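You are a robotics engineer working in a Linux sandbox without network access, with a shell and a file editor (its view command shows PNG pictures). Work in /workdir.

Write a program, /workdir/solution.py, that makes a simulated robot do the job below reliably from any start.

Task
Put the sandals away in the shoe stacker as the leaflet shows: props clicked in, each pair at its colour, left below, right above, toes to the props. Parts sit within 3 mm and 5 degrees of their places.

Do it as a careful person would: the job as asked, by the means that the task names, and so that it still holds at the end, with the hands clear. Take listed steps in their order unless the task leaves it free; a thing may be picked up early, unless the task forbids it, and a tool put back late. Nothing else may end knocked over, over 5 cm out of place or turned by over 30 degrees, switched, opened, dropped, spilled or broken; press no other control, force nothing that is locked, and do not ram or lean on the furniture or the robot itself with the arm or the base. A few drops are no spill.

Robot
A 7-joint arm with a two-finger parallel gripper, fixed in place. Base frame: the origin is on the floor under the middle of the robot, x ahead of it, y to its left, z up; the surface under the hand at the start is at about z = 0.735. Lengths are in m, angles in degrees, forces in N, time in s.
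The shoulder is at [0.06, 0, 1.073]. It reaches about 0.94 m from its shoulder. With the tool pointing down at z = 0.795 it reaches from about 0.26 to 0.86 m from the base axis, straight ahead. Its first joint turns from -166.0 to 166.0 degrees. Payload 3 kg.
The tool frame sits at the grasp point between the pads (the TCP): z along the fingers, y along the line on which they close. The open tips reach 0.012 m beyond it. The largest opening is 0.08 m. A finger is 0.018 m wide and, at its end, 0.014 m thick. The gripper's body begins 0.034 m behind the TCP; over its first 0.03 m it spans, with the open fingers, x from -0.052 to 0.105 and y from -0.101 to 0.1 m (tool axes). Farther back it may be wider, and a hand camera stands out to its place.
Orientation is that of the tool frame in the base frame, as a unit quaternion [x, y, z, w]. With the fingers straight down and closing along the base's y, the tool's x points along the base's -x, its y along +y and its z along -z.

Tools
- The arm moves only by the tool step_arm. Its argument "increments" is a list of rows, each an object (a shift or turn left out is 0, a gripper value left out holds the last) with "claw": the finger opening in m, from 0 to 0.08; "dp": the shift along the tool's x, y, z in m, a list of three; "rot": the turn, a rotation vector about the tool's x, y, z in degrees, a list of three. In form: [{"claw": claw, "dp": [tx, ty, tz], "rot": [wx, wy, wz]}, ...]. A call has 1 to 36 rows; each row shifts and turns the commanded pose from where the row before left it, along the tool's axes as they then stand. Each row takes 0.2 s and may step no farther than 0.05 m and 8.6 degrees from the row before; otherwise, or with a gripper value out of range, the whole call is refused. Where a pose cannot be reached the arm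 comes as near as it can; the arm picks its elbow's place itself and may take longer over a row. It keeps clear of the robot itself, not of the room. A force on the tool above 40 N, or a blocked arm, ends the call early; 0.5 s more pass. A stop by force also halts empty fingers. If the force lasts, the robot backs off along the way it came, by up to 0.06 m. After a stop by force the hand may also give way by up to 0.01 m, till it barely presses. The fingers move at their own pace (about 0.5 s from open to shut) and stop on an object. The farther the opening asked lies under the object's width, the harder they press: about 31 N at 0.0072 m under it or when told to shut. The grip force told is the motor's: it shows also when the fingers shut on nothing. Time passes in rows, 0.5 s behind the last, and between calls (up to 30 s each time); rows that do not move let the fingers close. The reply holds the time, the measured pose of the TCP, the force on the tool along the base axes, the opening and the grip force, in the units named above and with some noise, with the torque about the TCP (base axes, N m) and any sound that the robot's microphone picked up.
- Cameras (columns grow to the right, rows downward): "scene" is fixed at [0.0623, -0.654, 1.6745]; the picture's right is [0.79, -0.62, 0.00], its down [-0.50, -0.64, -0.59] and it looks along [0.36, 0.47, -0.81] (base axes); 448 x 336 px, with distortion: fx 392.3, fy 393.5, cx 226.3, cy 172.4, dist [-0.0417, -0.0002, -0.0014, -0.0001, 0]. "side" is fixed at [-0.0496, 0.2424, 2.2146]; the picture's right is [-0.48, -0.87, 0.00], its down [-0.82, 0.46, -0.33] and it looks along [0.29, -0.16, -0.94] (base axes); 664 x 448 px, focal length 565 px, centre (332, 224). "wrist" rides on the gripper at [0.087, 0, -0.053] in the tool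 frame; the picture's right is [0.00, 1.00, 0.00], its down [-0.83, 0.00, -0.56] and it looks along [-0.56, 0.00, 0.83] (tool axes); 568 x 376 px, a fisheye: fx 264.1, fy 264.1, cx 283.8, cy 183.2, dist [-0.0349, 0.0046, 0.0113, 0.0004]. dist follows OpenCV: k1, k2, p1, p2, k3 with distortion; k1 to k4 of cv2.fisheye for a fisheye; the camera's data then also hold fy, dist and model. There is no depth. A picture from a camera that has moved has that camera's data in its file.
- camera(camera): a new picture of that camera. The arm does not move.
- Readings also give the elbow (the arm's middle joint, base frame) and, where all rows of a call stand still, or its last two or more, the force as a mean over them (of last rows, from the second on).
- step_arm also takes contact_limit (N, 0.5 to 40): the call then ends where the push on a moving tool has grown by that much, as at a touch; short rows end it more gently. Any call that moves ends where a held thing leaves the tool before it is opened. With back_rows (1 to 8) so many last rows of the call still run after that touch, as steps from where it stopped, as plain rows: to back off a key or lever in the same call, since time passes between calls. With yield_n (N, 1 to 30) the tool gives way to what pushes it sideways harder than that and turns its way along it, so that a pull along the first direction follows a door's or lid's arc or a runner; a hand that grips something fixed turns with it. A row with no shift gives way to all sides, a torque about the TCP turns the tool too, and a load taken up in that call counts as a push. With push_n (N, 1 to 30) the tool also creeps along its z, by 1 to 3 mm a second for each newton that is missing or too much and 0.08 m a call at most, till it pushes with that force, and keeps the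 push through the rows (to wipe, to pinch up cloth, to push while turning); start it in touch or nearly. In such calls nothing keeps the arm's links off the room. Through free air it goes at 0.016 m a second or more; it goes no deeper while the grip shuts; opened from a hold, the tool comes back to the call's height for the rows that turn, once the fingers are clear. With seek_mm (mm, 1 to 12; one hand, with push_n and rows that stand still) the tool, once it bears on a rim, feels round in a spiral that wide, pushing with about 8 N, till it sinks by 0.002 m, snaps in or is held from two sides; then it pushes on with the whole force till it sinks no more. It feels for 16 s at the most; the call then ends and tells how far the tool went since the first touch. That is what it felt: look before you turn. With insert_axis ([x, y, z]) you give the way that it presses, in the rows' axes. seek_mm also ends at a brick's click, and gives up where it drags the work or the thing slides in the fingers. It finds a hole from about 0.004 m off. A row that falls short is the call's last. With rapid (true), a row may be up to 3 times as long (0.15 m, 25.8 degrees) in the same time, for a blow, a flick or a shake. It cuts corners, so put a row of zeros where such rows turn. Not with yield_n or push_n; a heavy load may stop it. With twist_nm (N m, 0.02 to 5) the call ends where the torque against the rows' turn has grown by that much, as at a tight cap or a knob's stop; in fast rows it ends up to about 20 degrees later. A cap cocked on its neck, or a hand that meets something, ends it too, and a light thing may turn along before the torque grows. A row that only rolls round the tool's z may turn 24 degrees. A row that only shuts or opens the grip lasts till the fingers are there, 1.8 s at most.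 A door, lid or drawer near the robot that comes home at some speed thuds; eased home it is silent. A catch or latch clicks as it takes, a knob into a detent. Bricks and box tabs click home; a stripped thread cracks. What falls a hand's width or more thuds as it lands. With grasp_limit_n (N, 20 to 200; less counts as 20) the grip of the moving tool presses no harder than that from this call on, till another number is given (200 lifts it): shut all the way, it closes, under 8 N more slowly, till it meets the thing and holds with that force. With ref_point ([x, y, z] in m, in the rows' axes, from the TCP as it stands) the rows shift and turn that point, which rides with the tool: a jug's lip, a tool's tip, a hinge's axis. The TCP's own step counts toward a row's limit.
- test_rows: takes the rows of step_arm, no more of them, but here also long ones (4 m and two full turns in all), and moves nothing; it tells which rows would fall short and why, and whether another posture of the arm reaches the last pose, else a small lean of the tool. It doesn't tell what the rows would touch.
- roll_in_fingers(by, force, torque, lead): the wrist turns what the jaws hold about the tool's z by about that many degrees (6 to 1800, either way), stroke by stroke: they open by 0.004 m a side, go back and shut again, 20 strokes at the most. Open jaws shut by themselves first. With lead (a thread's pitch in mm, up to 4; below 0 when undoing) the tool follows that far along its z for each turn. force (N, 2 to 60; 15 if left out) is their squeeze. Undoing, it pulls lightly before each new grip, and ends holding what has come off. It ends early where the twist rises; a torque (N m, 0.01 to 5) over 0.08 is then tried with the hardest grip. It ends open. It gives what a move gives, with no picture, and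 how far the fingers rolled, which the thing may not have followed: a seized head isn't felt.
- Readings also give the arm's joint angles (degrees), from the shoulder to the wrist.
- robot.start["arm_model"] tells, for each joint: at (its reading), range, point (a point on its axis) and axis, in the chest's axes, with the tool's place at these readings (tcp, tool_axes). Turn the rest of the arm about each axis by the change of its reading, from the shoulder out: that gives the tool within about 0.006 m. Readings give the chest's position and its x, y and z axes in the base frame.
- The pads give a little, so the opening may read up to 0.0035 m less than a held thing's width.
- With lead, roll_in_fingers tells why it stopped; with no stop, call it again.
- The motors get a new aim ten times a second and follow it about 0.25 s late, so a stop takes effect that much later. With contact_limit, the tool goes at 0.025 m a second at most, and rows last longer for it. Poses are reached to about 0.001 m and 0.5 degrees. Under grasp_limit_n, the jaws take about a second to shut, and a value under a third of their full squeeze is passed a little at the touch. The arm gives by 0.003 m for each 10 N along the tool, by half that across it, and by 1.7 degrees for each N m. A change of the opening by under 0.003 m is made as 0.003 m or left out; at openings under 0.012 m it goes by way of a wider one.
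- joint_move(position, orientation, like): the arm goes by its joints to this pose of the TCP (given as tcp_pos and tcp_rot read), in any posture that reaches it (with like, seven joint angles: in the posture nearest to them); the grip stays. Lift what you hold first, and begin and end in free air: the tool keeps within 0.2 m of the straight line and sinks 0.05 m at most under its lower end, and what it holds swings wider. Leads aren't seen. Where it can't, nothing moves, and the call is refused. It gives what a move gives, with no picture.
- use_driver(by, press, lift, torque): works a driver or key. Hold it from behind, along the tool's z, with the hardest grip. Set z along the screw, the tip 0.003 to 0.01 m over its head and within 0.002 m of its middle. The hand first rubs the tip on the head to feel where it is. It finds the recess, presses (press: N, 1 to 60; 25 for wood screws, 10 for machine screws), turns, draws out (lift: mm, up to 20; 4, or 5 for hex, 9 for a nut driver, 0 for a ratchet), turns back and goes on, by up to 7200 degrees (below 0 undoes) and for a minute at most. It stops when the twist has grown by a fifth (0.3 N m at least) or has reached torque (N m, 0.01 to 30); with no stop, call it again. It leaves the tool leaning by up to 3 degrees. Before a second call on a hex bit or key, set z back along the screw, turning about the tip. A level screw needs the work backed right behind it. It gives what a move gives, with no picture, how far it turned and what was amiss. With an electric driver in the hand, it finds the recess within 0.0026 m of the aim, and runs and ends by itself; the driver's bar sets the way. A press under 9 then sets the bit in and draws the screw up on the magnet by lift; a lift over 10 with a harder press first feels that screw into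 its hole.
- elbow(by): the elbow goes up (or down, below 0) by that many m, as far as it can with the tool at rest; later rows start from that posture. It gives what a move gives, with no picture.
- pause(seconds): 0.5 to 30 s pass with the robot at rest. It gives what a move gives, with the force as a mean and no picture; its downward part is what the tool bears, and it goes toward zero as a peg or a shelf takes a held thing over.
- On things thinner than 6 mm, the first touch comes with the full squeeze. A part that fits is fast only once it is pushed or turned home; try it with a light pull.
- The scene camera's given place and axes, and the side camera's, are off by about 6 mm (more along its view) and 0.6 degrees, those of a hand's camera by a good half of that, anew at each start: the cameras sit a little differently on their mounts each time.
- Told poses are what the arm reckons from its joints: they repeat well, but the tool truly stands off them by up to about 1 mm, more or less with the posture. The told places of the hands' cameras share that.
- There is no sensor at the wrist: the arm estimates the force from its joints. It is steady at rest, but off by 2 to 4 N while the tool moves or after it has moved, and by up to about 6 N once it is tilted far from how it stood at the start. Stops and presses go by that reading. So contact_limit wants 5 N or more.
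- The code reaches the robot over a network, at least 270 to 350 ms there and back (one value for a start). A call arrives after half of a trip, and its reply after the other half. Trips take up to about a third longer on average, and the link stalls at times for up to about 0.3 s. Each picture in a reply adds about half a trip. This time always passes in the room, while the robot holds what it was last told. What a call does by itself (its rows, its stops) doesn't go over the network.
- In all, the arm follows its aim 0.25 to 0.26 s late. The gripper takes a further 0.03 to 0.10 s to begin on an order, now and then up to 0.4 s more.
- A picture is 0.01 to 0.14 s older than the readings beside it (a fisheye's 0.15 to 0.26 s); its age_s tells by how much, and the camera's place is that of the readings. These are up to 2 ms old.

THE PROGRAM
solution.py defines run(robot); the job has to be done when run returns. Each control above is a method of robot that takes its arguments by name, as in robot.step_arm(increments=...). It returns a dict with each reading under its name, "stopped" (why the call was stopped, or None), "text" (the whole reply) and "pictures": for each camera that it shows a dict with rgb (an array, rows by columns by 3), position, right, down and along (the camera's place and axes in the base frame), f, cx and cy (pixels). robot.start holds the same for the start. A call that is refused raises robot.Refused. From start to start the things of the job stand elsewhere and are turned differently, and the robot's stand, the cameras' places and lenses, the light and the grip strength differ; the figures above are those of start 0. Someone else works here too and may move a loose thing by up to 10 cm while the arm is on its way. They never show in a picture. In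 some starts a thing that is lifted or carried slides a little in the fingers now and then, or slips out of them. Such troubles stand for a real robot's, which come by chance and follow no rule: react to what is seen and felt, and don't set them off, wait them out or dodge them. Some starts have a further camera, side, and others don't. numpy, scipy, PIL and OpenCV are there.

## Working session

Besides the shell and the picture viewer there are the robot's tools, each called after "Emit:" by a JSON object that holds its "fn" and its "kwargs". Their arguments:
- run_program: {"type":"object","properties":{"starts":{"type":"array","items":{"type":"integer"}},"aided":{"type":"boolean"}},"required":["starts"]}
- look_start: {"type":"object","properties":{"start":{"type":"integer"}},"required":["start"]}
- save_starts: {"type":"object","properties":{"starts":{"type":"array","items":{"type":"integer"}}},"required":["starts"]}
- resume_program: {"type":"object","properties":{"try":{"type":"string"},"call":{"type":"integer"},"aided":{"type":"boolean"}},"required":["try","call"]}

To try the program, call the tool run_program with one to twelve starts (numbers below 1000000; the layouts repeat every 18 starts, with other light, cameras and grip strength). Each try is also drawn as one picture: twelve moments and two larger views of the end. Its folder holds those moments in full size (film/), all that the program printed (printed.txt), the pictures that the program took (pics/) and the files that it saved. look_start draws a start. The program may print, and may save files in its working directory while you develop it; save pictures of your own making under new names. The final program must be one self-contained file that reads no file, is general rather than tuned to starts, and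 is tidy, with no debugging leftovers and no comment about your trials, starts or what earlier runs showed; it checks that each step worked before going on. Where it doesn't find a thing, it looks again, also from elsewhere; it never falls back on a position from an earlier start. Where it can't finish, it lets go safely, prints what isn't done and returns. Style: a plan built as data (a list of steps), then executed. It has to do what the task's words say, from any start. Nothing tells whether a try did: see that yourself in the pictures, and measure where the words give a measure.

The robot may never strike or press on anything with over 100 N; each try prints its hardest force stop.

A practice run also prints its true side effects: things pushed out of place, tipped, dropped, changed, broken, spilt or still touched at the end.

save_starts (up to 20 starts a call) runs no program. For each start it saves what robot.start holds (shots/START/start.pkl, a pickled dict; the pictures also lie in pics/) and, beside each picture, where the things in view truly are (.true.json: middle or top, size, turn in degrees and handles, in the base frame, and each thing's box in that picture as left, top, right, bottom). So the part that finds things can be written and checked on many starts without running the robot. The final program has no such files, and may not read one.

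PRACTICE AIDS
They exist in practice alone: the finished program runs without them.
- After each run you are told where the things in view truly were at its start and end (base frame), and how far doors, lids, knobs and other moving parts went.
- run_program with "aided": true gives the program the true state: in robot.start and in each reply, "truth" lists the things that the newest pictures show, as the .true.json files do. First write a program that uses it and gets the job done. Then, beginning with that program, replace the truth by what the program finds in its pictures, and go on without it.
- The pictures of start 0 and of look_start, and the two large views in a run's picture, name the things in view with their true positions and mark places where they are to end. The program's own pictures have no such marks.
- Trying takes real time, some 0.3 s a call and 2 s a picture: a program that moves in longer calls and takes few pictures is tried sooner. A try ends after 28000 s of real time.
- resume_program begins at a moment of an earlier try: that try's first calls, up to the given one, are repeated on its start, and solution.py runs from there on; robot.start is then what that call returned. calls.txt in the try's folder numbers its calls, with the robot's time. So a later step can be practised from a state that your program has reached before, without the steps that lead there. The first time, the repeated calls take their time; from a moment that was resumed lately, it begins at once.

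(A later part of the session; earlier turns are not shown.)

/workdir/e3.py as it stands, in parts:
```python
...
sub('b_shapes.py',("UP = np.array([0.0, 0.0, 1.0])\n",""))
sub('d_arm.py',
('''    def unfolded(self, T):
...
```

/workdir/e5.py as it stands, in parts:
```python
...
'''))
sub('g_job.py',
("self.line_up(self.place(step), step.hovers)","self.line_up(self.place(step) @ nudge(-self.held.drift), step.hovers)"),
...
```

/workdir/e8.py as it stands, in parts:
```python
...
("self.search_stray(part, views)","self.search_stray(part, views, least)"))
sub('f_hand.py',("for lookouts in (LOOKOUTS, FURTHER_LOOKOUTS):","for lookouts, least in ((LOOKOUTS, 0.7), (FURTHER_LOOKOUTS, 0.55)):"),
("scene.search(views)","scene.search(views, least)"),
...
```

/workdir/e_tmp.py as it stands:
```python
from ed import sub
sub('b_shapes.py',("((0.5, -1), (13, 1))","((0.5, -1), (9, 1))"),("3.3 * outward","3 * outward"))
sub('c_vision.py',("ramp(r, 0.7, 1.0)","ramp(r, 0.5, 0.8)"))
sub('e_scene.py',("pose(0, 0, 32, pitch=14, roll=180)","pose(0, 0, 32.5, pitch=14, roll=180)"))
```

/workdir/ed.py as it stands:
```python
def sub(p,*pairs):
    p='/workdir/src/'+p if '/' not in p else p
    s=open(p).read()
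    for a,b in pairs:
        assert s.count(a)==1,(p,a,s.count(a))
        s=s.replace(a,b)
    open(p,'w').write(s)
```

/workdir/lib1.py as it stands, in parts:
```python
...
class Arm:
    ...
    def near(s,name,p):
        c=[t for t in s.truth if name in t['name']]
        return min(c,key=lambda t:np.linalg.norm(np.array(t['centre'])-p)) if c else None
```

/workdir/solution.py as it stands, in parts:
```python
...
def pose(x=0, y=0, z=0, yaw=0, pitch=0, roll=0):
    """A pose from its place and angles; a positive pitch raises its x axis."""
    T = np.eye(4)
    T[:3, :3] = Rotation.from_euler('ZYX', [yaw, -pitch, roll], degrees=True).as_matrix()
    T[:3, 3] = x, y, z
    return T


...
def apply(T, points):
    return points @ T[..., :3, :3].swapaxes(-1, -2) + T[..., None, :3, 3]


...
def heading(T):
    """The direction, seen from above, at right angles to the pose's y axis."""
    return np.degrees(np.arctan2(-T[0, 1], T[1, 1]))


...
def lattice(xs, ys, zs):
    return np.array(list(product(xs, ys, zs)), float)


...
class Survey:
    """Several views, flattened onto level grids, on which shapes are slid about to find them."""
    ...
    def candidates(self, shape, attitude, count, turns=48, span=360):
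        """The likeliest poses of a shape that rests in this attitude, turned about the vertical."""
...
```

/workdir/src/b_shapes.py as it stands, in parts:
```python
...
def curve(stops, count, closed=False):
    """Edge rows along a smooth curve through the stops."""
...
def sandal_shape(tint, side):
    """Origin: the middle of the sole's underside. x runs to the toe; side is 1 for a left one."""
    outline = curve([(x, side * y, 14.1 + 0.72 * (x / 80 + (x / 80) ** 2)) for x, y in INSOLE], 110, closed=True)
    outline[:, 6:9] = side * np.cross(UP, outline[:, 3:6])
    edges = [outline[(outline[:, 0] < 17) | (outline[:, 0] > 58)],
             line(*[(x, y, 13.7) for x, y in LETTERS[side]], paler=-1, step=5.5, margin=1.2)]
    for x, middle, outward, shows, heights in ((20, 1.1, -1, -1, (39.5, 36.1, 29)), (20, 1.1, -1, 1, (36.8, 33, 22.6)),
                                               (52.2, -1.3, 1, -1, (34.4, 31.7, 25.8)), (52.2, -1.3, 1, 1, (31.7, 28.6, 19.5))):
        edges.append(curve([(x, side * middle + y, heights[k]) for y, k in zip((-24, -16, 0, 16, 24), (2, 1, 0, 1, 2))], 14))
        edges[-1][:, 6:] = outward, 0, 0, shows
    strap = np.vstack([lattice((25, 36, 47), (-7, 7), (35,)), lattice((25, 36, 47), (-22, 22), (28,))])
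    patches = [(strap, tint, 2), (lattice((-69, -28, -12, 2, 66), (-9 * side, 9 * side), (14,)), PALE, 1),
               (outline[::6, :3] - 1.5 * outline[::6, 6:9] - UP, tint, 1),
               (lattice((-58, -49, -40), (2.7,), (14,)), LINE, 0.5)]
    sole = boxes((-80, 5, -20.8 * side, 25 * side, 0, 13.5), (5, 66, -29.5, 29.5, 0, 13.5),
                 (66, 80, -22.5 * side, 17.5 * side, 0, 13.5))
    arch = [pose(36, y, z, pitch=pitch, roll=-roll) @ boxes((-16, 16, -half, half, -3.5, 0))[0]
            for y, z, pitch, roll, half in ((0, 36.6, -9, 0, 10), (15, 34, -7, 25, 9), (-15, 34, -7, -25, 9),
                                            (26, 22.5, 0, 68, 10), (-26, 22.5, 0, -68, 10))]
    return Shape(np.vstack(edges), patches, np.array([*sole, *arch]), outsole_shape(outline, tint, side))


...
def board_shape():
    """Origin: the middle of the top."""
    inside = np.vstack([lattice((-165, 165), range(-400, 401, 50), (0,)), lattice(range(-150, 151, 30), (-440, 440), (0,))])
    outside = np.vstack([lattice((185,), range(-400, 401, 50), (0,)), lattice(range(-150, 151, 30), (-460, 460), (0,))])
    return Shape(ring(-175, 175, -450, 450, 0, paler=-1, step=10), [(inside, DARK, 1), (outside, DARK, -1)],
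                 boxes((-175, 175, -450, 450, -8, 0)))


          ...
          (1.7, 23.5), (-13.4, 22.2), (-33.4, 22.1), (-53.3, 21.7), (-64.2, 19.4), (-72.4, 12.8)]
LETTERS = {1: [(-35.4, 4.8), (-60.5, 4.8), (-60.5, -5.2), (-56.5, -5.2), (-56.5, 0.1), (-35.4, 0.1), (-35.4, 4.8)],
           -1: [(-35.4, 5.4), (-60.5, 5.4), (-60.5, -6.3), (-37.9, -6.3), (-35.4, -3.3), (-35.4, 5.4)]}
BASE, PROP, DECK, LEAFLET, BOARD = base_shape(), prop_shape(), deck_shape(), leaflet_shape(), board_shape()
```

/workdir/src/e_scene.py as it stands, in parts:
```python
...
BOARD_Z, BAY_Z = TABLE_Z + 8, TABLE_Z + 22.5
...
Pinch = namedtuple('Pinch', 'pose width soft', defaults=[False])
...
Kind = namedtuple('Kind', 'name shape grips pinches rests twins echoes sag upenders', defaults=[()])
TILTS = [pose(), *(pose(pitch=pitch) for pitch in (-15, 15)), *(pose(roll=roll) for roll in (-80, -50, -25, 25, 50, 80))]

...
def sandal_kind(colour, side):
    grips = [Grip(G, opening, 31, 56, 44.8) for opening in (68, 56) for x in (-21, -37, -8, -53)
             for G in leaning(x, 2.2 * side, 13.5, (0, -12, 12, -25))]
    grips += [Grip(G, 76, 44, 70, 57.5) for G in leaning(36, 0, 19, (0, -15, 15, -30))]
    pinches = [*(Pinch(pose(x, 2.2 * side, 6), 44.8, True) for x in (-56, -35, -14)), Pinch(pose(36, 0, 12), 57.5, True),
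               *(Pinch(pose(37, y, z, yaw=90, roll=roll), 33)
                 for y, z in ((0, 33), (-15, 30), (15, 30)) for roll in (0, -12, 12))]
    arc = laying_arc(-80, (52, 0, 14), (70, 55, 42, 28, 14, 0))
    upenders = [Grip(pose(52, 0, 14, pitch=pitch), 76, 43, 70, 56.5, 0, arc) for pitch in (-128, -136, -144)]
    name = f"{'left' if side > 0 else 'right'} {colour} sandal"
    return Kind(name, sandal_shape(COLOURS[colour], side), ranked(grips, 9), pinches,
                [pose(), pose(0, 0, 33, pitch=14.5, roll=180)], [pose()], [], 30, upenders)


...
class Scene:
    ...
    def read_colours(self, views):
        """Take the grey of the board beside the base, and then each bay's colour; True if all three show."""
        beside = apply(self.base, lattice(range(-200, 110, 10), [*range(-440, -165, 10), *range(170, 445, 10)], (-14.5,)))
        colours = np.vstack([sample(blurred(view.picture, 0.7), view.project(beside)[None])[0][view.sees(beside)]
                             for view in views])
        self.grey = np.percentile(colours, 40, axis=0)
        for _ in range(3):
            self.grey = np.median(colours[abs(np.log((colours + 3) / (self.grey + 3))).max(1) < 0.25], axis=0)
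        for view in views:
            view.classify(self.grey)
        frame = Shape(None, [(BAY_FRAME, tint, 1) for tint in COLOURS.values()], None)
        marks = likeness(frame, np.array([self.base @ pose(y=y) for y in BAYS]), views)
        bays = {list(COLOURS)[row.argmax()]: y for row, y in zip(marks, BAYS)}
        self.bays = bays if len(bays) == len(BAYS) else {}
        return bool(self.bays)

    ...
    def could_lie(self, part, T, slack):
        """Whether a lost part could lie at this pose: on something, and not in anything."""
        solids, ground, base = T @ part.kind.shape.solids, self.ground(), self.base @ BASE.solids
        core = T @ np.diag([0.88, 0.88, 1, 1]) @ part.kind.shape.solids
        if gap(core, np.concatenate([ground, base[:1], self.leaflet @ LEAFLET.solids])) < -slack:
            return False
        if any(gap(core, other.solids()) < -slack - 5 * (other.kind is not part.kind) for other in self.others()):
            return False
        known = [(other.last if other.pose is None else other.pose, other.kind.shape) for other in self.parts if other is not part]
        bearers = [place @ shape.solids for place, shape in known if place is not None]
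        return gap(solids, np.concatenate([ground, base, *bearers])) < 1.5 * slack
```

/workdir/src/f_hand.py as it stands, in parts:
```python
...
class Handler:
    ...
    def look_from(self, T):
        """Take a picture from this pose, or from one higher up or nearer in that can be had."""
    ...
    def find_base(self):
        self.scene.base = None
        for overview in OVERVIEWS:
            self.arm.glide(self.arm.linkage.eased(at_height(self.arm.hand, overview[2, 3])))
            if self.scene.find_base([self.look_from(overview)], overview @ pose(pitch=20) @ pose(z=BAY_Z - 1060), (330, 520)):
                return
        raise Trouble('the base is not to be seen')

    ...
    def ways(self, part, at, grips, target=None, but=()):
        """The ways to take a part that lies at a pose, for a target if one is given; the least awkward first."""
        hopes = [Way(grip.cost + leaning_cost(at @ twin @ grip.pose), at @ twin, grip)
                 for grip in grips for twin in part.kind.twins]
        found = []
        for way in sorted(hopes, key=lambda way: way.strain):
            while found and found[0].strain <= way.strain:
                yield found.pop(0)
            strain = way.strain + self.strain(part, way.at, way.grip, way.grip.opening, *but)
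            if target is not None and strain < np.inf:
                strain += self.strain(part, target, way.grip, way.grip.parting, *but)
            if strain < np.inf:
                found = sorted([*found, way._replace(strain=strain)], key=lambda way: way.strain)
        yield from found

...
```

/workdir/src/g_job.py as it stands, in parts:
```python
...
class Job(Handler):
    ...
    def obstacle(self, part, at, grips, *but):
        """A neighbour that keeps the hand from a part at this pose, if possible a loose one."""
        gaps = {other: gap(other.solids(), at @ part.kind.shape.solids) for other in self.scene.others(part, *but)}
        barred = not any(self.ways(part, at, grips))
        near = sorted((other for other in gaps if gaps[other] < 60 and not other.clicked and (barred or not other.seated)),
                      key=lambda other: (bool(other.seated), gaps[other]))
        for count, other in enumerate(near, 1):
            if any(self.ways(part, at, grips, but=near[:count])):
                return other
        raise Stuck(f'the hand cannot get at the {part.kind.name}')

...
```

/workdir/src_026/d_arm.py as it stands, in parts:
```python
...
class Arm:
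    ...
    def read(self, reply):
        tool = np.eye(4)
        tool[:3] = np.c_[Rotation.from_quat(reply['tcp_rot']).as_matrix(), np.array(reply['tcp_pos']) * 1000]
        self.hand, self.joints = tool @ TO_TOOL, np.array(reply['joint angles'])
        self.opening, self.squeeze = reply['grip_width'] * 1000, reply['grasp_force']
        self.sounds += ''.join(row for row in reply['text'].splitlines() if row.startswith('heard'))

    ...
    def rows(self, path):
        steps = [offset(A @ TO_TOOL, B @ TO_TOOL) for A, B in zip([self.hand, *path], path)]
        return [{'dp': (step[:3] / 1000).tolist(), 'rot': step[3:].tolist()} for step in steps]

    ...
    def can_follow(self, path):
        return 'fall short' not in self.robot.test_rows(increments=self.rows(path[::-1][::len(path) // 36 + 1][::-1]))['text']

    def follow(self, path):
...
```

```bash
cd /workdir && python3 - <<'E'
from ed import sub
sub('b_shapes.py',
("""    for x, middle, outward, shows, heights in ((20, 1.1, -1, -1, (39.5, 36.1, 29)), (20, 1.1, -1, 1, (36.8, 33, 22.6)),
                                               (52.2, -1.3, 1, -1, (34.4, 31.7, 25.8)), (52.2, -1.3, 1, 1, (31.7, 28.6, 19.5))):
        edges.append(curve([(x, side * middle + y, heights[k]) for y, k in zip((-24, -16, 0, 16, 24), (2, 1, 0, 1, 2))], 14))
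""","""    for x, middle, outward, shows, (top, flank, foot) in STRAP_RIMS:
        stops = (-24, foot), (-16, flank), (0, top), (16, flank), (24, foot)
        edges.append(curve([(x, side * middle + y, z) for y, z in stops], 14))
"""),
("""    inside = np.vstack([lattice((-165, 165), range(-400, 401, 50), (0,)), lattice(range(-150, 151, 30), (-440, 440), (0,))])
    outside = np.vstack([lattice((185,), range(-400, 401, 50), (0,)), lattice(range(-150, 151, 30), (-460, 460), (0,))])
""","""    xs, ys = range(-150, 151, 30), range(-400, 401, 50)
    inside = np.vstack([lattice((-165, 165), ys, (0,)), lattice(xs, (-440, 440), (0,))])
    outside = np.vstack([lattice((185,), ys, (0,)), lattice(xs, (-460, 460), (0,))])
"""),
("LETTERS = {1:","""STRAP_RIMS = [(20, 1.1, -1, -1, (39.5, 36.1, 29)), (20, 1.1, -1, 1, (36.8, 33, 22.6)),
              (52.2, -1.3, 1, -1, (34.4, 31.7, 25.8)), (52.2, -1.3, 1, 1, (31.7, 28.6, 19.5))]
LETTERS = {1:"""))
sub('d_arm.py',
("""        return 'fall short' not in self.robot.test_rows(increments=self.rows(path[::-1][::len(path) // 36 + 1][::-1]))['text']
""","""        thinned = path[::-1][::len(path) // 36 + 1][::-1]
        return 'fall short' not in self.robot.test_rows(increments=self.rows(thinned))['text']
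"""))
sub('e_scene.py',
("TILTS = [pose(), *(pose(pitch=pitch) for pitch in (-15, 15)), *(pose(roll=roll) for roll in (-80, -50, -25, 25, 50, 80))]",
 "TILTS = [pose(), pose(pitch=-15), pose(pitch=15), *(pose(roll=roll) for roll in (-80, -50, -25, 25, 50, 80))]"),
("""    pinches = [*(Pinch(pose(x, 2.2 * side, 6), 44.8, True) for x in (-56, -35, -14)), Pinch(pose(36, 0, 12), 57.5, True),
""","""    pinches = [*(Pinch(pose(x, 2.2 * side, 6), 44.8, True) for x in (-56, -35, -14)),
               Pinch(pose(36, 0, 12), 57.5, True),
"""),
("""        beside = apply(self.base, lattice(range(-200, 110, 10), [*range(-440, -165, 10), *range(170, 445, 10)], (-14.5,)))
""","""        sides = [*range(-440, -165, 10), *range(170, 445, 10)]
        beside = apply(self.base, lattice(range(-200, 110, 10), sides, (BOARD_Z - BAY_Z,)))
"""),
("""        found = []
        for _, T in Survey(views, self.board @ pose(300, -80, -8), (200, 360)).candidates(LEAFLET, pose(yaw=-40), 8, 16, 80):
""","""        behind, found = Survey(views, self.board @ pose(300, -80, -8), (200, 360)), []
        for _, T in behind.candidates(LEAFLET, pose(yaw=-40), 8, 16, 80):
"""),
("""        known = [(other.last if other.pose is None else other.pose, other.kind.shape) for other in self.parts if other is not part]
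        bearers = [place @ shape.solids for place, shape in known if place is not None]
""","""        places = {other: other.last if other.pose is None else other.pose for other in self.parts if other is not part}
        bearers = [place @ other.kind.shape.solids for other, place in places.items() if place is not None]
"""))
sub('f_hand.py',
("""            if self.scene.find_base([self.look_from(overview)], overview @ pose(pitch=20) @ pose(z=BAY_Z - 1060), (330, 520)):
""","""            below = pose(*overview[:2, 3], BAY_Z, heading(overview))
            if self.scene.find_base([self.look_from(overview)], below, (330, 520)):
"""))
sub('g_job.py',
("""        near = sorted((other for other in gaps if gaps[other] < 60 and not other.clicked and (barred or not other.seated)),
                      key=lambda other: (bool(other.seated), gaps[other]))
""","""        near = [other for other in gaps if gaps[other] < 60 and not other.clicked and (barred or not other.seated)]
        near.sort(key=lambda other: (bool(other.seated), gaps[other]))
"""))
E
./build.sh; awk 'length>120{print FILENAME": "FNR": "length}' src/*.py; export OMP_NUM_THREADS=1; python3 - <<'E'
import glob,numpy as np
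def load(d):
    g={}; exec(''.join(open(f).read() for f in sorted(glob.glob(d+'/*.py'))),g); return g
a,b=load('src'),load('src_026')
for s in (1,-1): print(abs(a['sandal_shape'](1,s).edges-b['sandal_shape'](1,s).edges).max())
print([abs(p[0]-q[0]).max() for p,q in zip(a['BOARD'].patches,b['BOARD'].patches)], abs(np.array(a['TILTS'])-np.array(b['TILTS'])).max())
for ov in a['OVERVIEWS']: print(abs(a['pose'](*ov[:2,3],a['BAY_Z'],a['heading'](ov))-ov@a['pose'](pitch=20)@a['pose'](z=a['BAY_Z']-1060)).max())
E
python3 -m pyflakes solution.py 2>&1 | head
```

```text
1722 solution.py
0.0
0.0
[np.float64(0.0), np.float64(0.0)] 0.0
2.220446049250313e-16
2.220446049250313e-16
2.220446049250313e-16
2.220446049250313e-16
python3.13: No module named pyflakes
```

Emit:
{"fn": "run_program", "kwargs": {"starts": [240,241,242,243,244,245,246,247,248,249,250,251], "aided": false}}

```text
start 240: the program ran to its end; ended at 533 s after 301 calls; force stops 0; side effects: none; picture: runs/029_start240/film.png
truly, at the start (base frame, m): red beach sandal middle [0.612, -0.342, 0.763], turned 57.0 degrees; stacker deck middle [0.547, 0.308, 0.753], turned -90.0 degrees; red beach sandal middle [0.515, 0.503, 0.763], turned -88.0 degrees; yellow beach sandal middle [0.369, 0.432, 0.763], turned 85.0 degrees; stacker deck middle [0.367, 0.132, 0.753], turned -180.0 degrees; yellow beach sandal middle [0.364, -0.303, 0.763], turned -144.0 degrees; blue beach sandal middle [0.612, 0.45, 0.763], turned -88.0 degrees; stacker deck middle [0.547, -0.124, 0.753], turned -90.0 degrees; blue beach sandal middle [0.497, -0.266, 0.763], turned 91.0 degrees; deck prop middle [0.367, 0.304, 0.78], turned 0.0 degrees; deck prop middle [0.367, -0.043, 0.78], turned 0.0 degrees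; deck prop middle [0.367, -0.118, 0.78], turned 0.0 degrees; stacker base middle [0.547, 0.092, 0.763], turned -90.0 degrees; grey work board middle [0.497, 0.092, 0.739], turned -90.0 degrees
truly, at the end (base frame, m): red beach sandal middle [0.546, 0.191, 0.777], turned 0.0 degrees; stacker deck middle [0.547, 0.192, 0.811], turned -90.0 degrees; red beach sandal middle [0.524, 0.192, 0.825], turned 0.0 degrees; yellow beach sandal middle [0.546, 0.092, 0.777], turned 1.0 degrees; stacker deck middle [0.547, 0.093, 0.811], turned -90.0 degrees; yellow beach sandal middle [0.525, 0.091, 0.825], turned 1.0 degrees; blue beach sandal middle [0.546, -0.007, 0.777], turned 0.0 degrees; stacker deck middle [0.548, -0.007, 0.811], turned -90.0 degrees; blue beach sandal middle [0.525, -0.008, 0.825], turned 1.0 degrees; deck prop middle [0.647, 0.193, 0.795], turned -90.0 degrees; deck prop middle [0.647, 0.093, 0.795], turned -90.0 degrees; deck prop middle [0.647, -0.007, 0.795], turned 90.0 degrees; stacker base middle [0.547, 0.092, 0.763], turned -90.0 degrees; grey work board middle [0.497, 0.092, 0.739], turned -90.0 degrees
calls 301 pics 66 time 532.6

start 241: the program ran to its end; ended at 636 s after 349 calls; force stops 0; side effects: none; picture: runs/029_start241/film.png
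truly, at the start (base frame, m): red beach sandal middle [0.612, -0.266, 0.763], turned 94.0 degrees; stacker deck middle [0.547, 0.308, 0.753], turned -90.0 degrees; red beach sandal middle [0.503, 0.527, 0.763], turned 101.0 degrees; yellow beach sandal middle [0.39, 0.533, 0.763], turned 81.0 degrees; stacker deck middle [0.371, 0.158, 0.753], turned -7.0 degrees; yellow beach sandal middle [0.382, -0.266, 0.763], turned 88.0 degrees; blue beach sandal middle [0.612, 0.45, 0.763], turned -88.0 degrees; stacker deck middle [0.547, -0.124, 0.753], turned -90.0 degrees; blue beach sandal middle [0.497, -0.266, 0.763], turned 91.0 degrees; deck prop middle [0.367, 0.304, 0.78], turned 0.0 degrees; deck prop middle [0.367, -0.043, 0.78], turned 0.0 degrees; deck prop middle [0.367, -0.118, 0.78], turned 0.0 degrees; stacker base middle [0.547, 0.092, 0.763], turned -90.0 degrees; grey work board middle [0.497, 0.092, 0.739], turned -90.0 degrees; stacker leaflet middle [0.834, 0.057, 0.868], turned -90.0 degrees
truly, at the end (base frame, m): red beach sandal middle [0.546, 0.193, 0.777], turned -1.0 degrees; stacker deck middle [0.547, 0.193, 0.811], turned -90.0 degrees; red beach sandal middle [0.524, 0.193, 0.825], turned 0.0 degrees; yellow beach sandal middle [0.547, 0.093, 0.777], turned 0.0 degrees; stacker deck middle [0.548, 0.094, 0.811], turned -90.0 degrees; yellow beach sandal middle [0.525, 0.094, 0.825], turned 0.0 degrees; blue beach sandal middle [0.547, -0.006, 0.777], turned 0.0 degrees; stacker deck middle [0.548, -0.007, 0.811], turned -90.0 degrees; blue beach sandal middle [0.526, -0.007, 0.825], turned -1.0 degrees; deck prop middle [0.647, 0.194, 0.795], turned -90.0 degrees; deck prop middle [0.648, 0.094, 0.795], turned -90.0 degrees; deck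 prop middle [0.648, -0.006, 0.795], turned 90.0 degrees; stacker base middle [0.548, 0.094, 0.763], turned -90.0 degrees; grey work board middle [0.497, 0.092, 0.739], turned -90.0 degrees
Looking again: it slipped out of the fingers
calls 349 pics 77 time 635.8

start 242: the program ran to its end; ended at 705 s after 376 calls; force stops 0; side effects: none; picture: runs/029_start242/film.png
truly, at the start (base frame, m): red beach sandal middle [0.762, 0.316, 0.763], turned 139.0 degrees; stacker deck middle [0.31, 0.675, 0.753], turned -45.0 degrees; red beach sandal middle [0.175, 0.741, 0.763], turned -42.0 degrees; yellow beach sandal middle [0.056, 0.663, 0.763], turned 108.0 degrees; stacker deck middle [0.308, 0.424, 0.753], turned -135.0 degrees; yellow beach sandal middle [0.617, 0.126, 0.763], turned -44.0 degrees; blue beach sandal middle [0.256, 0.821, 0.763], turned -43.0 degrees; stacker deck middle [0.616, 0.37, 0.753], turned -45.0 degrees; blue beach sandal middle [0.703, 0.221, 0.763], turned 117.0 degrees; deck prop middle [0.186, 0.545, 0.78], turned 45.0 degrees; deck prop middle [0.431, 0.3, 0.78], turned 45.0 degrees; deck prop middle [0.484, 0.247, 0.78], turned 45.0 degrees; grey work board middle [0.428, 0.487, 0.739], turned -45.0 degrees; stacker base middle [0.463, 0.523, 0.763], turned -45.0 degrees
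truly, at the end (base frame, m): red beach sandal middle [0.392, 0.593, 0.777], turned 45.0 degrees; stacker deck middle [0.392, 0.594, 0.811], turned -45.0 degrees; red beach sandal middle [0.377, 0.579, 0.825], turned 46.0 degrees; yellow beach sandal middle [0.463, 0.522, 0.777], turned 45.0 degrees; stacker deck middle [0.464, 0.524, 0.811], turned -45.0 degrees; yellow beach sandal middle [0.447, 0.506, 0.825], turned 45.0 degrees; blue beach sandal middle [0.533, 0.453, 0.777], turned 46.0 degrees; stacker deck middle [0.534, 0.453, 0.811], turned -45.0 degrees; blue beach sandal middle [0.519, 0.437, 0.825], turned 45.0 degrees; deck prop middle [0.463, 0.665, 0.795], turned -45.0 degrees; deck prop middle [0.534, 0.594, 0.795], turned 135.0 degrees; deck prop middle [0.605, 0.524, 0.795], turned -45.0 degrees; stacker base middle [0.464, 0.523, 0.763], turned -45.0 degrees; grey work board middle [0.428, 0.487, 0.739], turned -45.0 degrees
Looking again: the left blue sandal is not where it was
calls 376 pics 85 time 704.8

start 243: the program ran to its end; ended at 741 s after 382 calls; force stops 0; side effects: none; picture: runs/029_start243/film.png
truly, at the start (base frame, m): red beach sandal middle [0.685, 0.253, 0.763], turned 136.0 degrees; stacker deck middle [0.24, 0.605, 0.753], turned -45.0 degrees; red beach sandal middle [0.104, 0.67, 0.763], turned -42.0 degrees; yellow beach sandal middle [-0.008, 0.627, 0.763], turned 114.0 degrees; stacker deck middle [0.219, 0.366, 0.753], turned 44.0 degrees; yellow beach sandal middle [0.569, 0.088, 0.763], turned -49.0 degrees; blue beach sandal middle [0.185, 0.751, 0.763], turned -43.0 degrees; stacker deck middle [0.545, 0.299, 0.753], turned -45.0 degrees; blue beach sandal middle [0.619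, 0.188, 0.763], turned 137.0 degrees; deck prop middle [0.115, 0.474, 0.78], turned 45.0 degrees; deck prop middle [0.361, 0.229, 0.78], turned 45.0 degrees; deck prop middle [0.414, 0.176, 0.78], turned 45.0 degrees; stacker base middle [0.392, 0.452, 0.763], turned -45.0 degrees; grey work board middle [0.357, 0.416, 0.739], turned -45.0 degrees; stacker leaflet middle [0.527, 0.685, 0.868], turned -47.0 degrees
truly, at the end (base frame, m): red beach sandal middle [0.321, 0.522, 0.777], turned 46.0 degrees; stacker deck middle [0.322, 0.522, 0.811], turned -45.0 degrees; red beach sandal middle [0.305, 0.507, 0.825], turned 46.0 degrees; yellow beach sandal middle [0.391, 0.451, 0.777], turned 45.0 degrees; stacker deck middle [0.392, 0.452, 0.811], turned -45.0 degrees; yellow beach sandal middle [0.375, 0.436, 0.825], turned 46.0 degrees; blue beach sandal middle [0.463, 0.38, 0.777], turned 45.0 degrees; stacker deck middle [0.463, 0.382, 0.811], turned -45.0 degrees; blue beach sandal middle [0.448, 0.366, 0.825], turned 45.0 degrees; deck prop middle [0.392, 0.594, 0.795], turned -45.0 degrees; deck prop middle [0.463, 0.523, 0.795], turned -45.0 degrees; deck prop middle [0.534, 0.452, 0.795], turned -45.0 degrees; stacker base middle [0.392, 0.452, 0.763], turned -45.0 degrees; grey work board middle [0.357, 0.417, 0.739], turned -45.0 degrees
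Looking again: the fingers met something at the deck
Looking again: it slipped out of the fingers
calls 382 pics 88 time 740.6

start 244: the program ran to its end; ended at 731 s after 364 calls; force stops 0; side effects: none; picture: runs/029_start244/film.png
truly, at the start (base frame, m): red beach sandal middle [0.666, 0.248, 0.763], turned 130.0 degrees; stacker deck middle [0.204, 0.64, 0.753], turned -45.0 degrees; red beach sandal middle [0.069, 0.705, 0.763], turned -42.0 degrees; yellow beach sandal middle [-0.013, 0.623, 0.763], turned -47.0 degrees; stacker deck middle [0.202, 0.388, 0.753], turned -135.0 degrees; yellow beach sandal middle [0.559, 0.098, 0.763], turned -41.0 degrees; blue beach sandal middle [0.222, 0.845, 0.759], turned -23.0 degrees; stacker deck middle [0.51, 0.334, 0.753], turned -45.0 degrees; blue beach sandal middle [0.575, 0.199, 0.763], turned 136.0 degrees; deck prop middle [0.08, 0.51, 0.78], turned 45.0 degrees; deck prop middle [0.325, 0.264, 0.78], turned 45.0 degrees; deck prop middle [0.378, 0.211, 0.78], turned 45.0 degrees
truly, at the end (base frame, m): red beach sandal middle [0.286, 0.556, 0.777], turned 43.0 degrees; stacker deck middle [0.287, 0.558, 0.811], turned -45.0 degrees; red beach sandal middle [0.27, 0.543, 0.825], turned 46.0 degrees; yellow beach sandal middle [0.357, 0.487, 0.777], turned 45.0 degrees; stacker deck middle [0.357, 0.487, 0.811], turned -45.0 degrees; yellow beach sandal middle [0.341, 0.471, 0.825], turned 45.0 degrees; blue beach sandal middle [0.427, 0.416, 0.777], turned 45.0 degrees; stacker deck middle [0.428, 0.416, 0.811], turned -45.0 degrees; blue beach sandal middle [0.412, 0.4, 0.825], turned 45.0 degrees; deck prop middle [0.358, 0.628, 0.795], turned -46.0 degrees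; deck prop middle [0.429, 0.557, 0.795], turned -45.0 degrees; deck prop middle [0.499, 0.487, 0.795], turned -46.0 degrees; stacker base middle [0.358, 0.487, 0.763], turned -45.0 degrees; grey work board middle [0.322, 0.452, 0.739], turned -45.0 degrees; stacker leaflet middle [0.598, 0.612, 0.868], turned -41.0 degrees
Looking again: it slipped out of the fingers
calls 364 pics 84 time 730.7

start 245: the program ran to its end; ended at 822 s after 407 calls; force stops 0; side effects: none; picture: runs/029_start245/film.png
truly, at the start (base frame, m): red beach sandal middle [0.645, -0.394, 0.763], turned -175.0 degrees; stacker deck middle [0.547, 0.258, 0.753], turned -90.0 degrees; red beach sandal middle [0.497, 0.4, 0.763], turned -87.0 degrees; yellow beach sandal middle [0.366, 0.429, 0.763], turned -48.0 degrees; stacker deck middle [0.367, 0.082, 0.753], turned -180.0 degrees; yellow beach sandal middle [0.362, -0.326, 0.763], turned 89.0 degrees; blue beach sandal middle [0.736, 0.38, 0.759], turned 155.0 degrees; stacker deck middle [0.547, -0.174, 0.753], turned -90.0 degrees; blue beach sandal middle [0.497, -0.316, 0.763], turned 91.0 degrees; deck prop middle [0.367, 0.254, 0.78], turned 0.0 degrees; deck prop middle [0.367, -0.093, 0.78], turned 0.0 degrees; deck prop middle [0.367, -0.168, 0.78], turned 0.0 degrees; grey work board middle [0.497, 0.042, 0.739], turned -90.0 degrees; stacker base middle [0.547, 0.042, 0.763], turned -90.0 degrees
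truly, at the end (base frame, m): red beach sandal middle [0.546, 0.142, 0.777], turned 0.0 degrees; stacker deck middle [0.547, 0.141, 0.811], turned -90.0 degrees; red beach sandal middle [0.526, 0.143, 0.825], turned 1.0 degrees; yellow beach sandal middle [0.547, 0.04, 0.777], turned -2.0 degrees; stacker deck middle [0.548, 0.042, 0.811], turned -90.0 degrees; yellow beach sandal middle [0.524, 0.043, 0.825], turned 1.0 degrees; blue beach sandal middle [0.546, -0.058, 0.777], turned 1.0 degrees; stacker deck middle [0.547, -0.058, 0.811], turned -90.0 degrees; blue beach sandal middle [0.525, -0.058, 0.825], turned 0.0 degrees; deck prop middle [0.647, 0.142, 0.795], turned -91.0 degrees; deck prop middle [0.647, 0.042, 0.795], turned 90.0 degrees; deck prop middle [0.647, -0.058, 0.795], turned -91.0 degrees; stacker base middle [0.547, 0.042, 0.763], turned -90.0 degrees; grey work board middle [0.497, 0.042, 0.739], turned -90.0 degrees
Looking again: it slipped out of the fingers
Looking again: the fingers missed the left blue sandal
calls 407 pics 93 time 821.3

start 246: the program ran to its end; ended at 646 s after 323 calls; force stops 0; side effects: none; picture: runs/029_start246/film.png
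truly, at the start (base frame, m): red beach sandal middle [0.723, 0.338, 0.763], turned -167.0 degrees; stacker deck middle [0.24, 0.675, 0.753], turned -45.0 degrees; red beach sandal middle [0.104, 0.741, 0.763], turned -42.0 degrees; yellow beach sandal middle [0.022, 0.659, 0.763], turned -47.0 degrees; stacker deck middle [0.237, 0.424, 0.753], turned -135.0 degrees; yellow beach sandal middle [0.529, 0.153, 0.763], turned 133.0 degrees; blue beach sandal middle [0.185, 0.821, 0.763], turned -43.0 degrees; stacker deck middle [0.545, 0.37, 0.753], turned -45.0 degrees; blue beach sandal middle [0.61, 0.234, 0.763], turned 136.0 degrees; deck prop middle [0.115, 0.545, 0.78], turned 45.0 degrees; deck prop middle [0.361, 0.3, 0.78], turned 45.0 degrees; deck prop middle [0.414, 0.247, 0.78], turned 45.0 degrees; grey work board middle [0.357, 0.487, 0.739], turned -45.0 degrees; stacker base middle [0.392, 0.523, 0.763], turned -45.0 degrees
truly, at the end (base frame, m): red beach sandal middle [0.318, 0.595, 0.777], turned 46.0 degrees; stacker deck middle [0.319, 0.596, 0.811], turned -44.0 degrees; red beach sandal middle [0.303, 0.58, 0.825], turned 46.0 degrees; yellow beach sandal middle [0.389, 0.527, 0.777], turned 47.0 degrees; stacker deck middle [0.39, 0.526, 0.811], turned -44.0 degrees; yellow beach sandal middle [0.375, 0.51, 0.825], turned 45.0 degrees; blue beach sandal middle [0.461, 0.456, 0.777], turned 45.0 degrees; stacker deck middle [0.462, 0.457, 0.811], turned -44.0 degrees; blue beach sandal middle [0.447, 0.441, 0.825], turned 46.0 degrees; deck prop middle [0.388, 0.668, 0.795], turned -44.0 degrees; deck prop middle [0.46, 0.598, 0.795], turned -44.0 degrees; deck prop middle [0.532, 0.529, 0.795], turned -44.0 degrees; stacker base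 middle [0.39, 0.527, 0.763], turned -44.0 degrees; grey work board middle [0.357, 0.487, 0.739], turned -45.0 degrees
calls 323 pics 72 time 645.8

start 247: the program ran to its end; ended at 794 s after 402 calls; force stops 0; side effects: none; picture: runs/029_start247/film.png
truly, at the start (base frame, m): red beach sandal middle [0.692, 0.287, 0.763], turned 10.0 degrees; stacker deck middle [0.24, 0.605, 0.753], turned -45.0 degrees; red beach sandal middle [0.104, 0.67, 0.763], turned -42.0 degrees; yellow beach sandal middle [-0.003, 0.615, 0.763], turned 134.0 degrees; stacker deck middle [0.237, 0.353, 0.753], turned -135.0 degrees; yellow beach sandal middle [0.529, 0.082, 0.763], turned 133.0 degrees; blue beach sandal middle [0.185, 0.751, 0.763], turned -43.0 degrees; stacker deck middle [0.545, 0.299, 0.753], turned -45.0 degrees; blue beach sandal middle [0.61, 0.163, 0.763], turned 136.0 degrees; deck prop middle [0.115, 0.474, 0.78], turned 45.0 degrees; deck prop middle [0.361, 0.229, 0.78], turned 45.0 degrees; deck prop middle [0.414, 0.176, 0.78], turned 45.0 degrees; stacker base middle [0.392, 0.452, 0.763], turned -45.0 degrees; grey work board middle [0.357, 0.416, 0.739], turned -45.0 degrees
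truly, at the end (base frame, m): red beach sandal middle [0.322, 0.521, 0.777], turned 44.0 degrees; stacker deck middle [0.323, 0.523, 0.811], turned -45.0 degrees; red beach sandal middle [0.306, 0.506, 0.825], turned 45.0 degrees; yellow beach sandal middle [0.393, 0.451, 0.777], turned 45.0 degrees; stacker deck middle [0.393, 0.452, 0.811], turned -45.0 degrees; yellow beach sandal middle [0.377, 0.435, 0.825], turned 44.0 degrees; blue beach sandal middle [0.462, 0.38, 0.777], turned 44.0 degrees; stacker deck middle [0.463, 0.381, 0.811], turned -45.0 degrees; blue beach sandal middle [0.448, 0.365, 0.825], turned 44.0 degrees; deck prop middle [0.394, 0.593, 0.795], turned -46.0 degrees; deck prop middle [0.464, 0.522, 0.795], turned 134.0 degrees; deck prop middle [0.535, 0.452, 0.795], turned -45.0 degrees; stacker base middle [0.393, 0.452, 0.763], turned -45.0 degrees; grey work board middle [0.357, 0.417, 0.739], turned -45.0 degrees
Looking again: it slipped out of the fingers
Looking again: the fingers met something at the deck
calls 402 pics 93 time 792.8

start 248: the program ran to its end; ended at 705 s after 345 calls; force stops 0; side effects: none; picture: runs/029_start248/film.png
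truly, at the start (base frame, m): red beach sandal middle [0.692, 0.316, 0.763], turned 139.0 degrees; stacker deck middle [0.24, 0.675, 0.753], turned -45.0 degrees; red beach sandal middle [0.104, 0.741, 0.763], turned -42.0 degrees; yellow beach sandal middle [0.054, 0.635, 0.763], turned 137.0 degrees; stacker deck middle [0.237, 0.424, 0.753], turned -135.0 degrees; yellow beach sandal middle [0.529, 0.153, 0.763], turned 133.0 degrees; blue beach sandal middle [0.256, 0.812, 0.763], turned -136.0 degrees; stacker deck middle [0.545, 0.37, 0.753], turned -45.0 degrees; blue beach sandal middle [0.61, 0.234, 0.763], turned 136.0 degrees; deck prop middle [0.115, 0.545, 0.78], turned 45.0 degrees; deck prop middle [0.361, 0.3, 0.78], turned 45.0 degrees; deck prop middle [0.414, 0.247, 0.78], turned 45.0 degrees; grey work board middle [0.357, 0.487, 0.739], turned -45.0 degrees; stacker base middle [0.392, 0.523, 0.763], turned -45.0 degrees
truly, at the end (base frame, m): red beach sandal middle [0.319, 0.595, 0.777], turned 46.0 degrees; stacker deck middle [0.32, 0.596, 0.815], turned -44.0 degrees; red beach sandal middle [0.305, 0.581, 0.829], turned 46.0 degrees; yellow beach sandal middle [0.39, 0.525, 0.777], turned 45.0 degrees; stacker deck middle [0.391, 0.527, 0.811], turned -44.0 degrees; yellow beach sandal middle [0.375, 0.51, 0.825], turned 47.0 degrees; blue beach sandal middle [0.463, 0.457, 0.777], turned 46.0 degrees; stacker deck middle [0.462, 0.458, 0.811], turned -44.0 degrees; blue beach sandal middle [0.447, 0.441, 0.825], turned 47.0 degrees; deck prop middle [0.389, 0.668, 0.795], turned -44.0 degrees; deck prop middle [0.461, 0.598, 0.795], turned -44.0 degrees; deck prop middle [0.533, 0.529, 0.795], turned 135.0 degrees; stacker base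 middle [0.391, 0.527, 0.763], turned -44.0 degrees; grey work board middle [0.357, 0.487, 0.739], turned -45.0 degrees
Looking again: the left blue sandal is not where it was
calls 345 pics 81 time 704.7

start 249: the program ran to its end; ended at 783 s after 413 calls; force stops 0; side effects: none; picture: runs/029_start249/film.png
truly, at the start (base frame, m): red beach sandal middle [0.712, -0.266, 0.763], turned 94.0 degrees; stacker deck middle [0.647, 0.308, 0.753], turned -90.0 degrees; red beach sandal middle [0.603, 0.438, 0.763], turned 122.0 degrees; yellow beach sandal middle [0.482, 0.45, 0.763], turned -92.0 degrees; stacker deck middle [0.467, 0.132, 0.753], turned -180.0 degrees; yellow beach sandal middle [0.482, -0.266, 0.763], turned 88.0 degrees; blue beach sandal middle [0.807, 0.436, 0.76], turned -45.0 degrees; stacker deck middle [0.647, -0.124, 0.753], turned -90.0 degrees; blue beach sandal middle [0.561, -0.339, 0.763], turned -92.0 degrees; deck prop middle [0.467, 0.304, 0.78], turned 0.0 degrees; deck prop middle [0.467, -0.043, 0.78], turned 0.0 degrees; deck prop middle [0.467, -0.118, 0.78], turned 0.0 degrees
truly, at the end (base frame, m): red beach sandal middle [0.647, 0.192, 0.777], turned 1.0 degrees; stacker deck middle [0.647, 0.192, 0.811], turned -90.0 degrees; red beach sandal middle [0.624, 0.192, 0.825], turned 0.0 degrees; yellow beach sandal middle [0.646, 0.092, 0.777], turned 0.0 degrees; stacker deck middle [0.647, 0.092, 0.811], turned -90.0 degrees; yellow beach sandal middle [0.625, 0.092, 0.825], turned 0.0 degrees; blue beach sandal middle [0.646, -0.008, 0.777], turned -1.0 degrees; stacker deck middle [0.647, -0.007, 0.811], turned -90.0 degrees; blue beach sandal middle [0.626, -0.008, 0.825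], turned 1.0 degrees; deck prop middle [0.748, 0.192, 0.795], turned -90.0 degrees; deck prop middle [0.748, 0.092, 0.795], turned -90.0 degrees; deck prop middle [0.748, -0.008, 0.795], turned -90.0 degrees; stacker base middle [0.648, 0.092, 0.763], turned -90.0 degrees; grey work board middle [0.597, 0.092, 0.739], turned -90.0 degrees
Looking again: it slipped out of the fingers
calls 413 pics 90 time 782.6

start 250: the program ran to its end; ended at 536 s after 295 calls; force stops 0; side effects: none; picture: runs/029_start250/film.png
truly, at the start (base frame, m): red beach sandal middle [0.793, 0.084, 0.763], turned 92.0 degrees; stacker deck middle [0.275, 0.499, 0.753], turned -45.0 degrees; red beach sandal middle [0.163, 0.589, 0.763], turned 147.0 degrees; yellow beach sandal middle [0.024, 0.557, 0.763], turned -40.0 degrees; stacker deck middle [0.272, 0.247, 0.753], turned -135.0 degrees; yellow beach sandal middle [0.564, -0.024, 0.763], turned 133.0 degrees; blue beach sandal middle [0.268, 0.675, 0.763], turned -77.0 degrees; stacker deck middle [0.581, 0.193, 0.753], turned -45.0 degrees; blue beach sandal middle [0.645, 0.057, 0.763], turned 136.0 degrees; deck prop middle [0.151, 0.368, 0.78], turned 45.0 degrees; deck prop middle [0.396, 0.123, 0.78], turned 45.0 degrees; deck prop middle [0.449, 0.07, 0.78], turned 45.0 degrees; grey work board middle [0.392, 0.31, 0.739], turned -45.0 degrees; stacker base middle [0.428, 0.346, 0.763], turned -45.0 degrees
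truly, at the end (base frame, m): red beach sandal middle [0.358, 0.417, 0.777], turned 45.0 degrees; stacker deck middle [0.359, 0.417, 0.811], turned -45.0 degrees; red beach sandal middle [0.343, 0.401, 0.825], turned 45.0 degrees; yellow beach sandal middle [0.43, 0.346, 0.777], turned 45.0 degrees; stacker deck middle [0.43, 0.346, 0.811], turned -45.0 degrees; yellow beach sandal middle [0.414, 0.33, 0.825], turned 45.0 degrees; blue beach sandal middle [0.499, 0.274, 0.777], turned 44.0 degrees; stacker deck middle [0.499, 0.275, 0.811], turned -45.0 degrees; blue beach sandal middle [0.484, 0.259, 0.825], turned 45.0 degrees; deck prop middle [0.43, 0.487, 0.795], turned -45.0 degrees; deck prop middle [0.501, 0.416, 0.795], turned 135.0 degrees; deck prop middle [0.571, 0.345, 0.795], turned 135.0 degrees; stacker base middle [0.43, 0.346, 0.763], turned -45.0 degrees; grey work board middle [0.393, 0.31, 0.739], turned -45.0 degrees
calls 295 pics 68 time 535.1

start 251: the program ran to its end; ended at 632 s after 326 calls; force stops 0; side effects: none; picture: runs/029_start251/film.png
truly, at the start (base frame, m): red beach sandal middle [0.78, 0.165, 0.763], turned 123.0 degrees; stacker deck middle [0.275, 0.569, 0.753], turned -45.0 degrees; red beach sandal middle [0.151, 0.647, 0.763], turned -97.0 degrees; yellow beach sandal middle [0.012, 0.57, 0.763], turned -23.0 degrees; stacker deck middle [0.272, 0.317, 0.753], turned -135.0 degrees; yellow beach sandal middle [0.564, 0.024, 0.763], turned 168.0 degrees; blue beach sandal middle [0.299, 0.773, 0.76], turned -168.0 degrees; stacker deck middle [0.581, 0.264, 0.753], turned -45.0 degrees; blue beach sandal middle [0.645, 0.128, 0.763], turned 136.0 degrees; deck prop middle [0.151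, 0.439, 0.78], turned 45.0 degrees; deck prop middle [0.396, 0.194, 0.78], turned 45.0 degrees; deck prop middle [0.449, 0.141, 0.78], turned 45.0 degrees; grey work board middle [0.392, 0.381, 0.739], turned -45.0 degrees; stacker base middle [0.428, 0.416, 0.763], turned -45.0 degrees
truly, at the end (base frame, m): red beach sandal middle [0.357, 0.486, 0.777], turned 44.0 degrees; stacker deck middle [0.357, 0.488, 0.811], turned -45.0 degrees; red beach sandal middle [0.341, 0.472, 0.825], turned 45.0 degrees; yellow beach sandal middle [0.428, 0.416, 0.777], turned 45.0 degrees; stacker deck middle [0.428, 0.417, 0.811], turned -45.0 degrees; yellow beach sandal middle [0.412, 0.4, 0.825], turned 45.0 degrees; blue beach sandal middle [0.498, 0.346, 0.777], turned 45.0 degrees; stacker deck middle [0.499, 0.346, 0.811], turned -45.0 degrees; blue beach sandal middle [0.484, 0.329, 0.825], turned 44.0 degrees; deck prop middle [0.428, 0.558, 0.795], turned -45.0 degrees; deck prop middle [0.499, 0.487, 0.795], turned -45.0 degrees; deck prop middle [0.57, 0.417, 0.795], turned -45.0 degrees; stacker base middle [0.428, 0.417, 0.763], turned -45.0 degrees; grey work board middle [0.393, 0.381, 0.739], turned -45.0 degrees
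calls 326 pics 70 time 631.3
```

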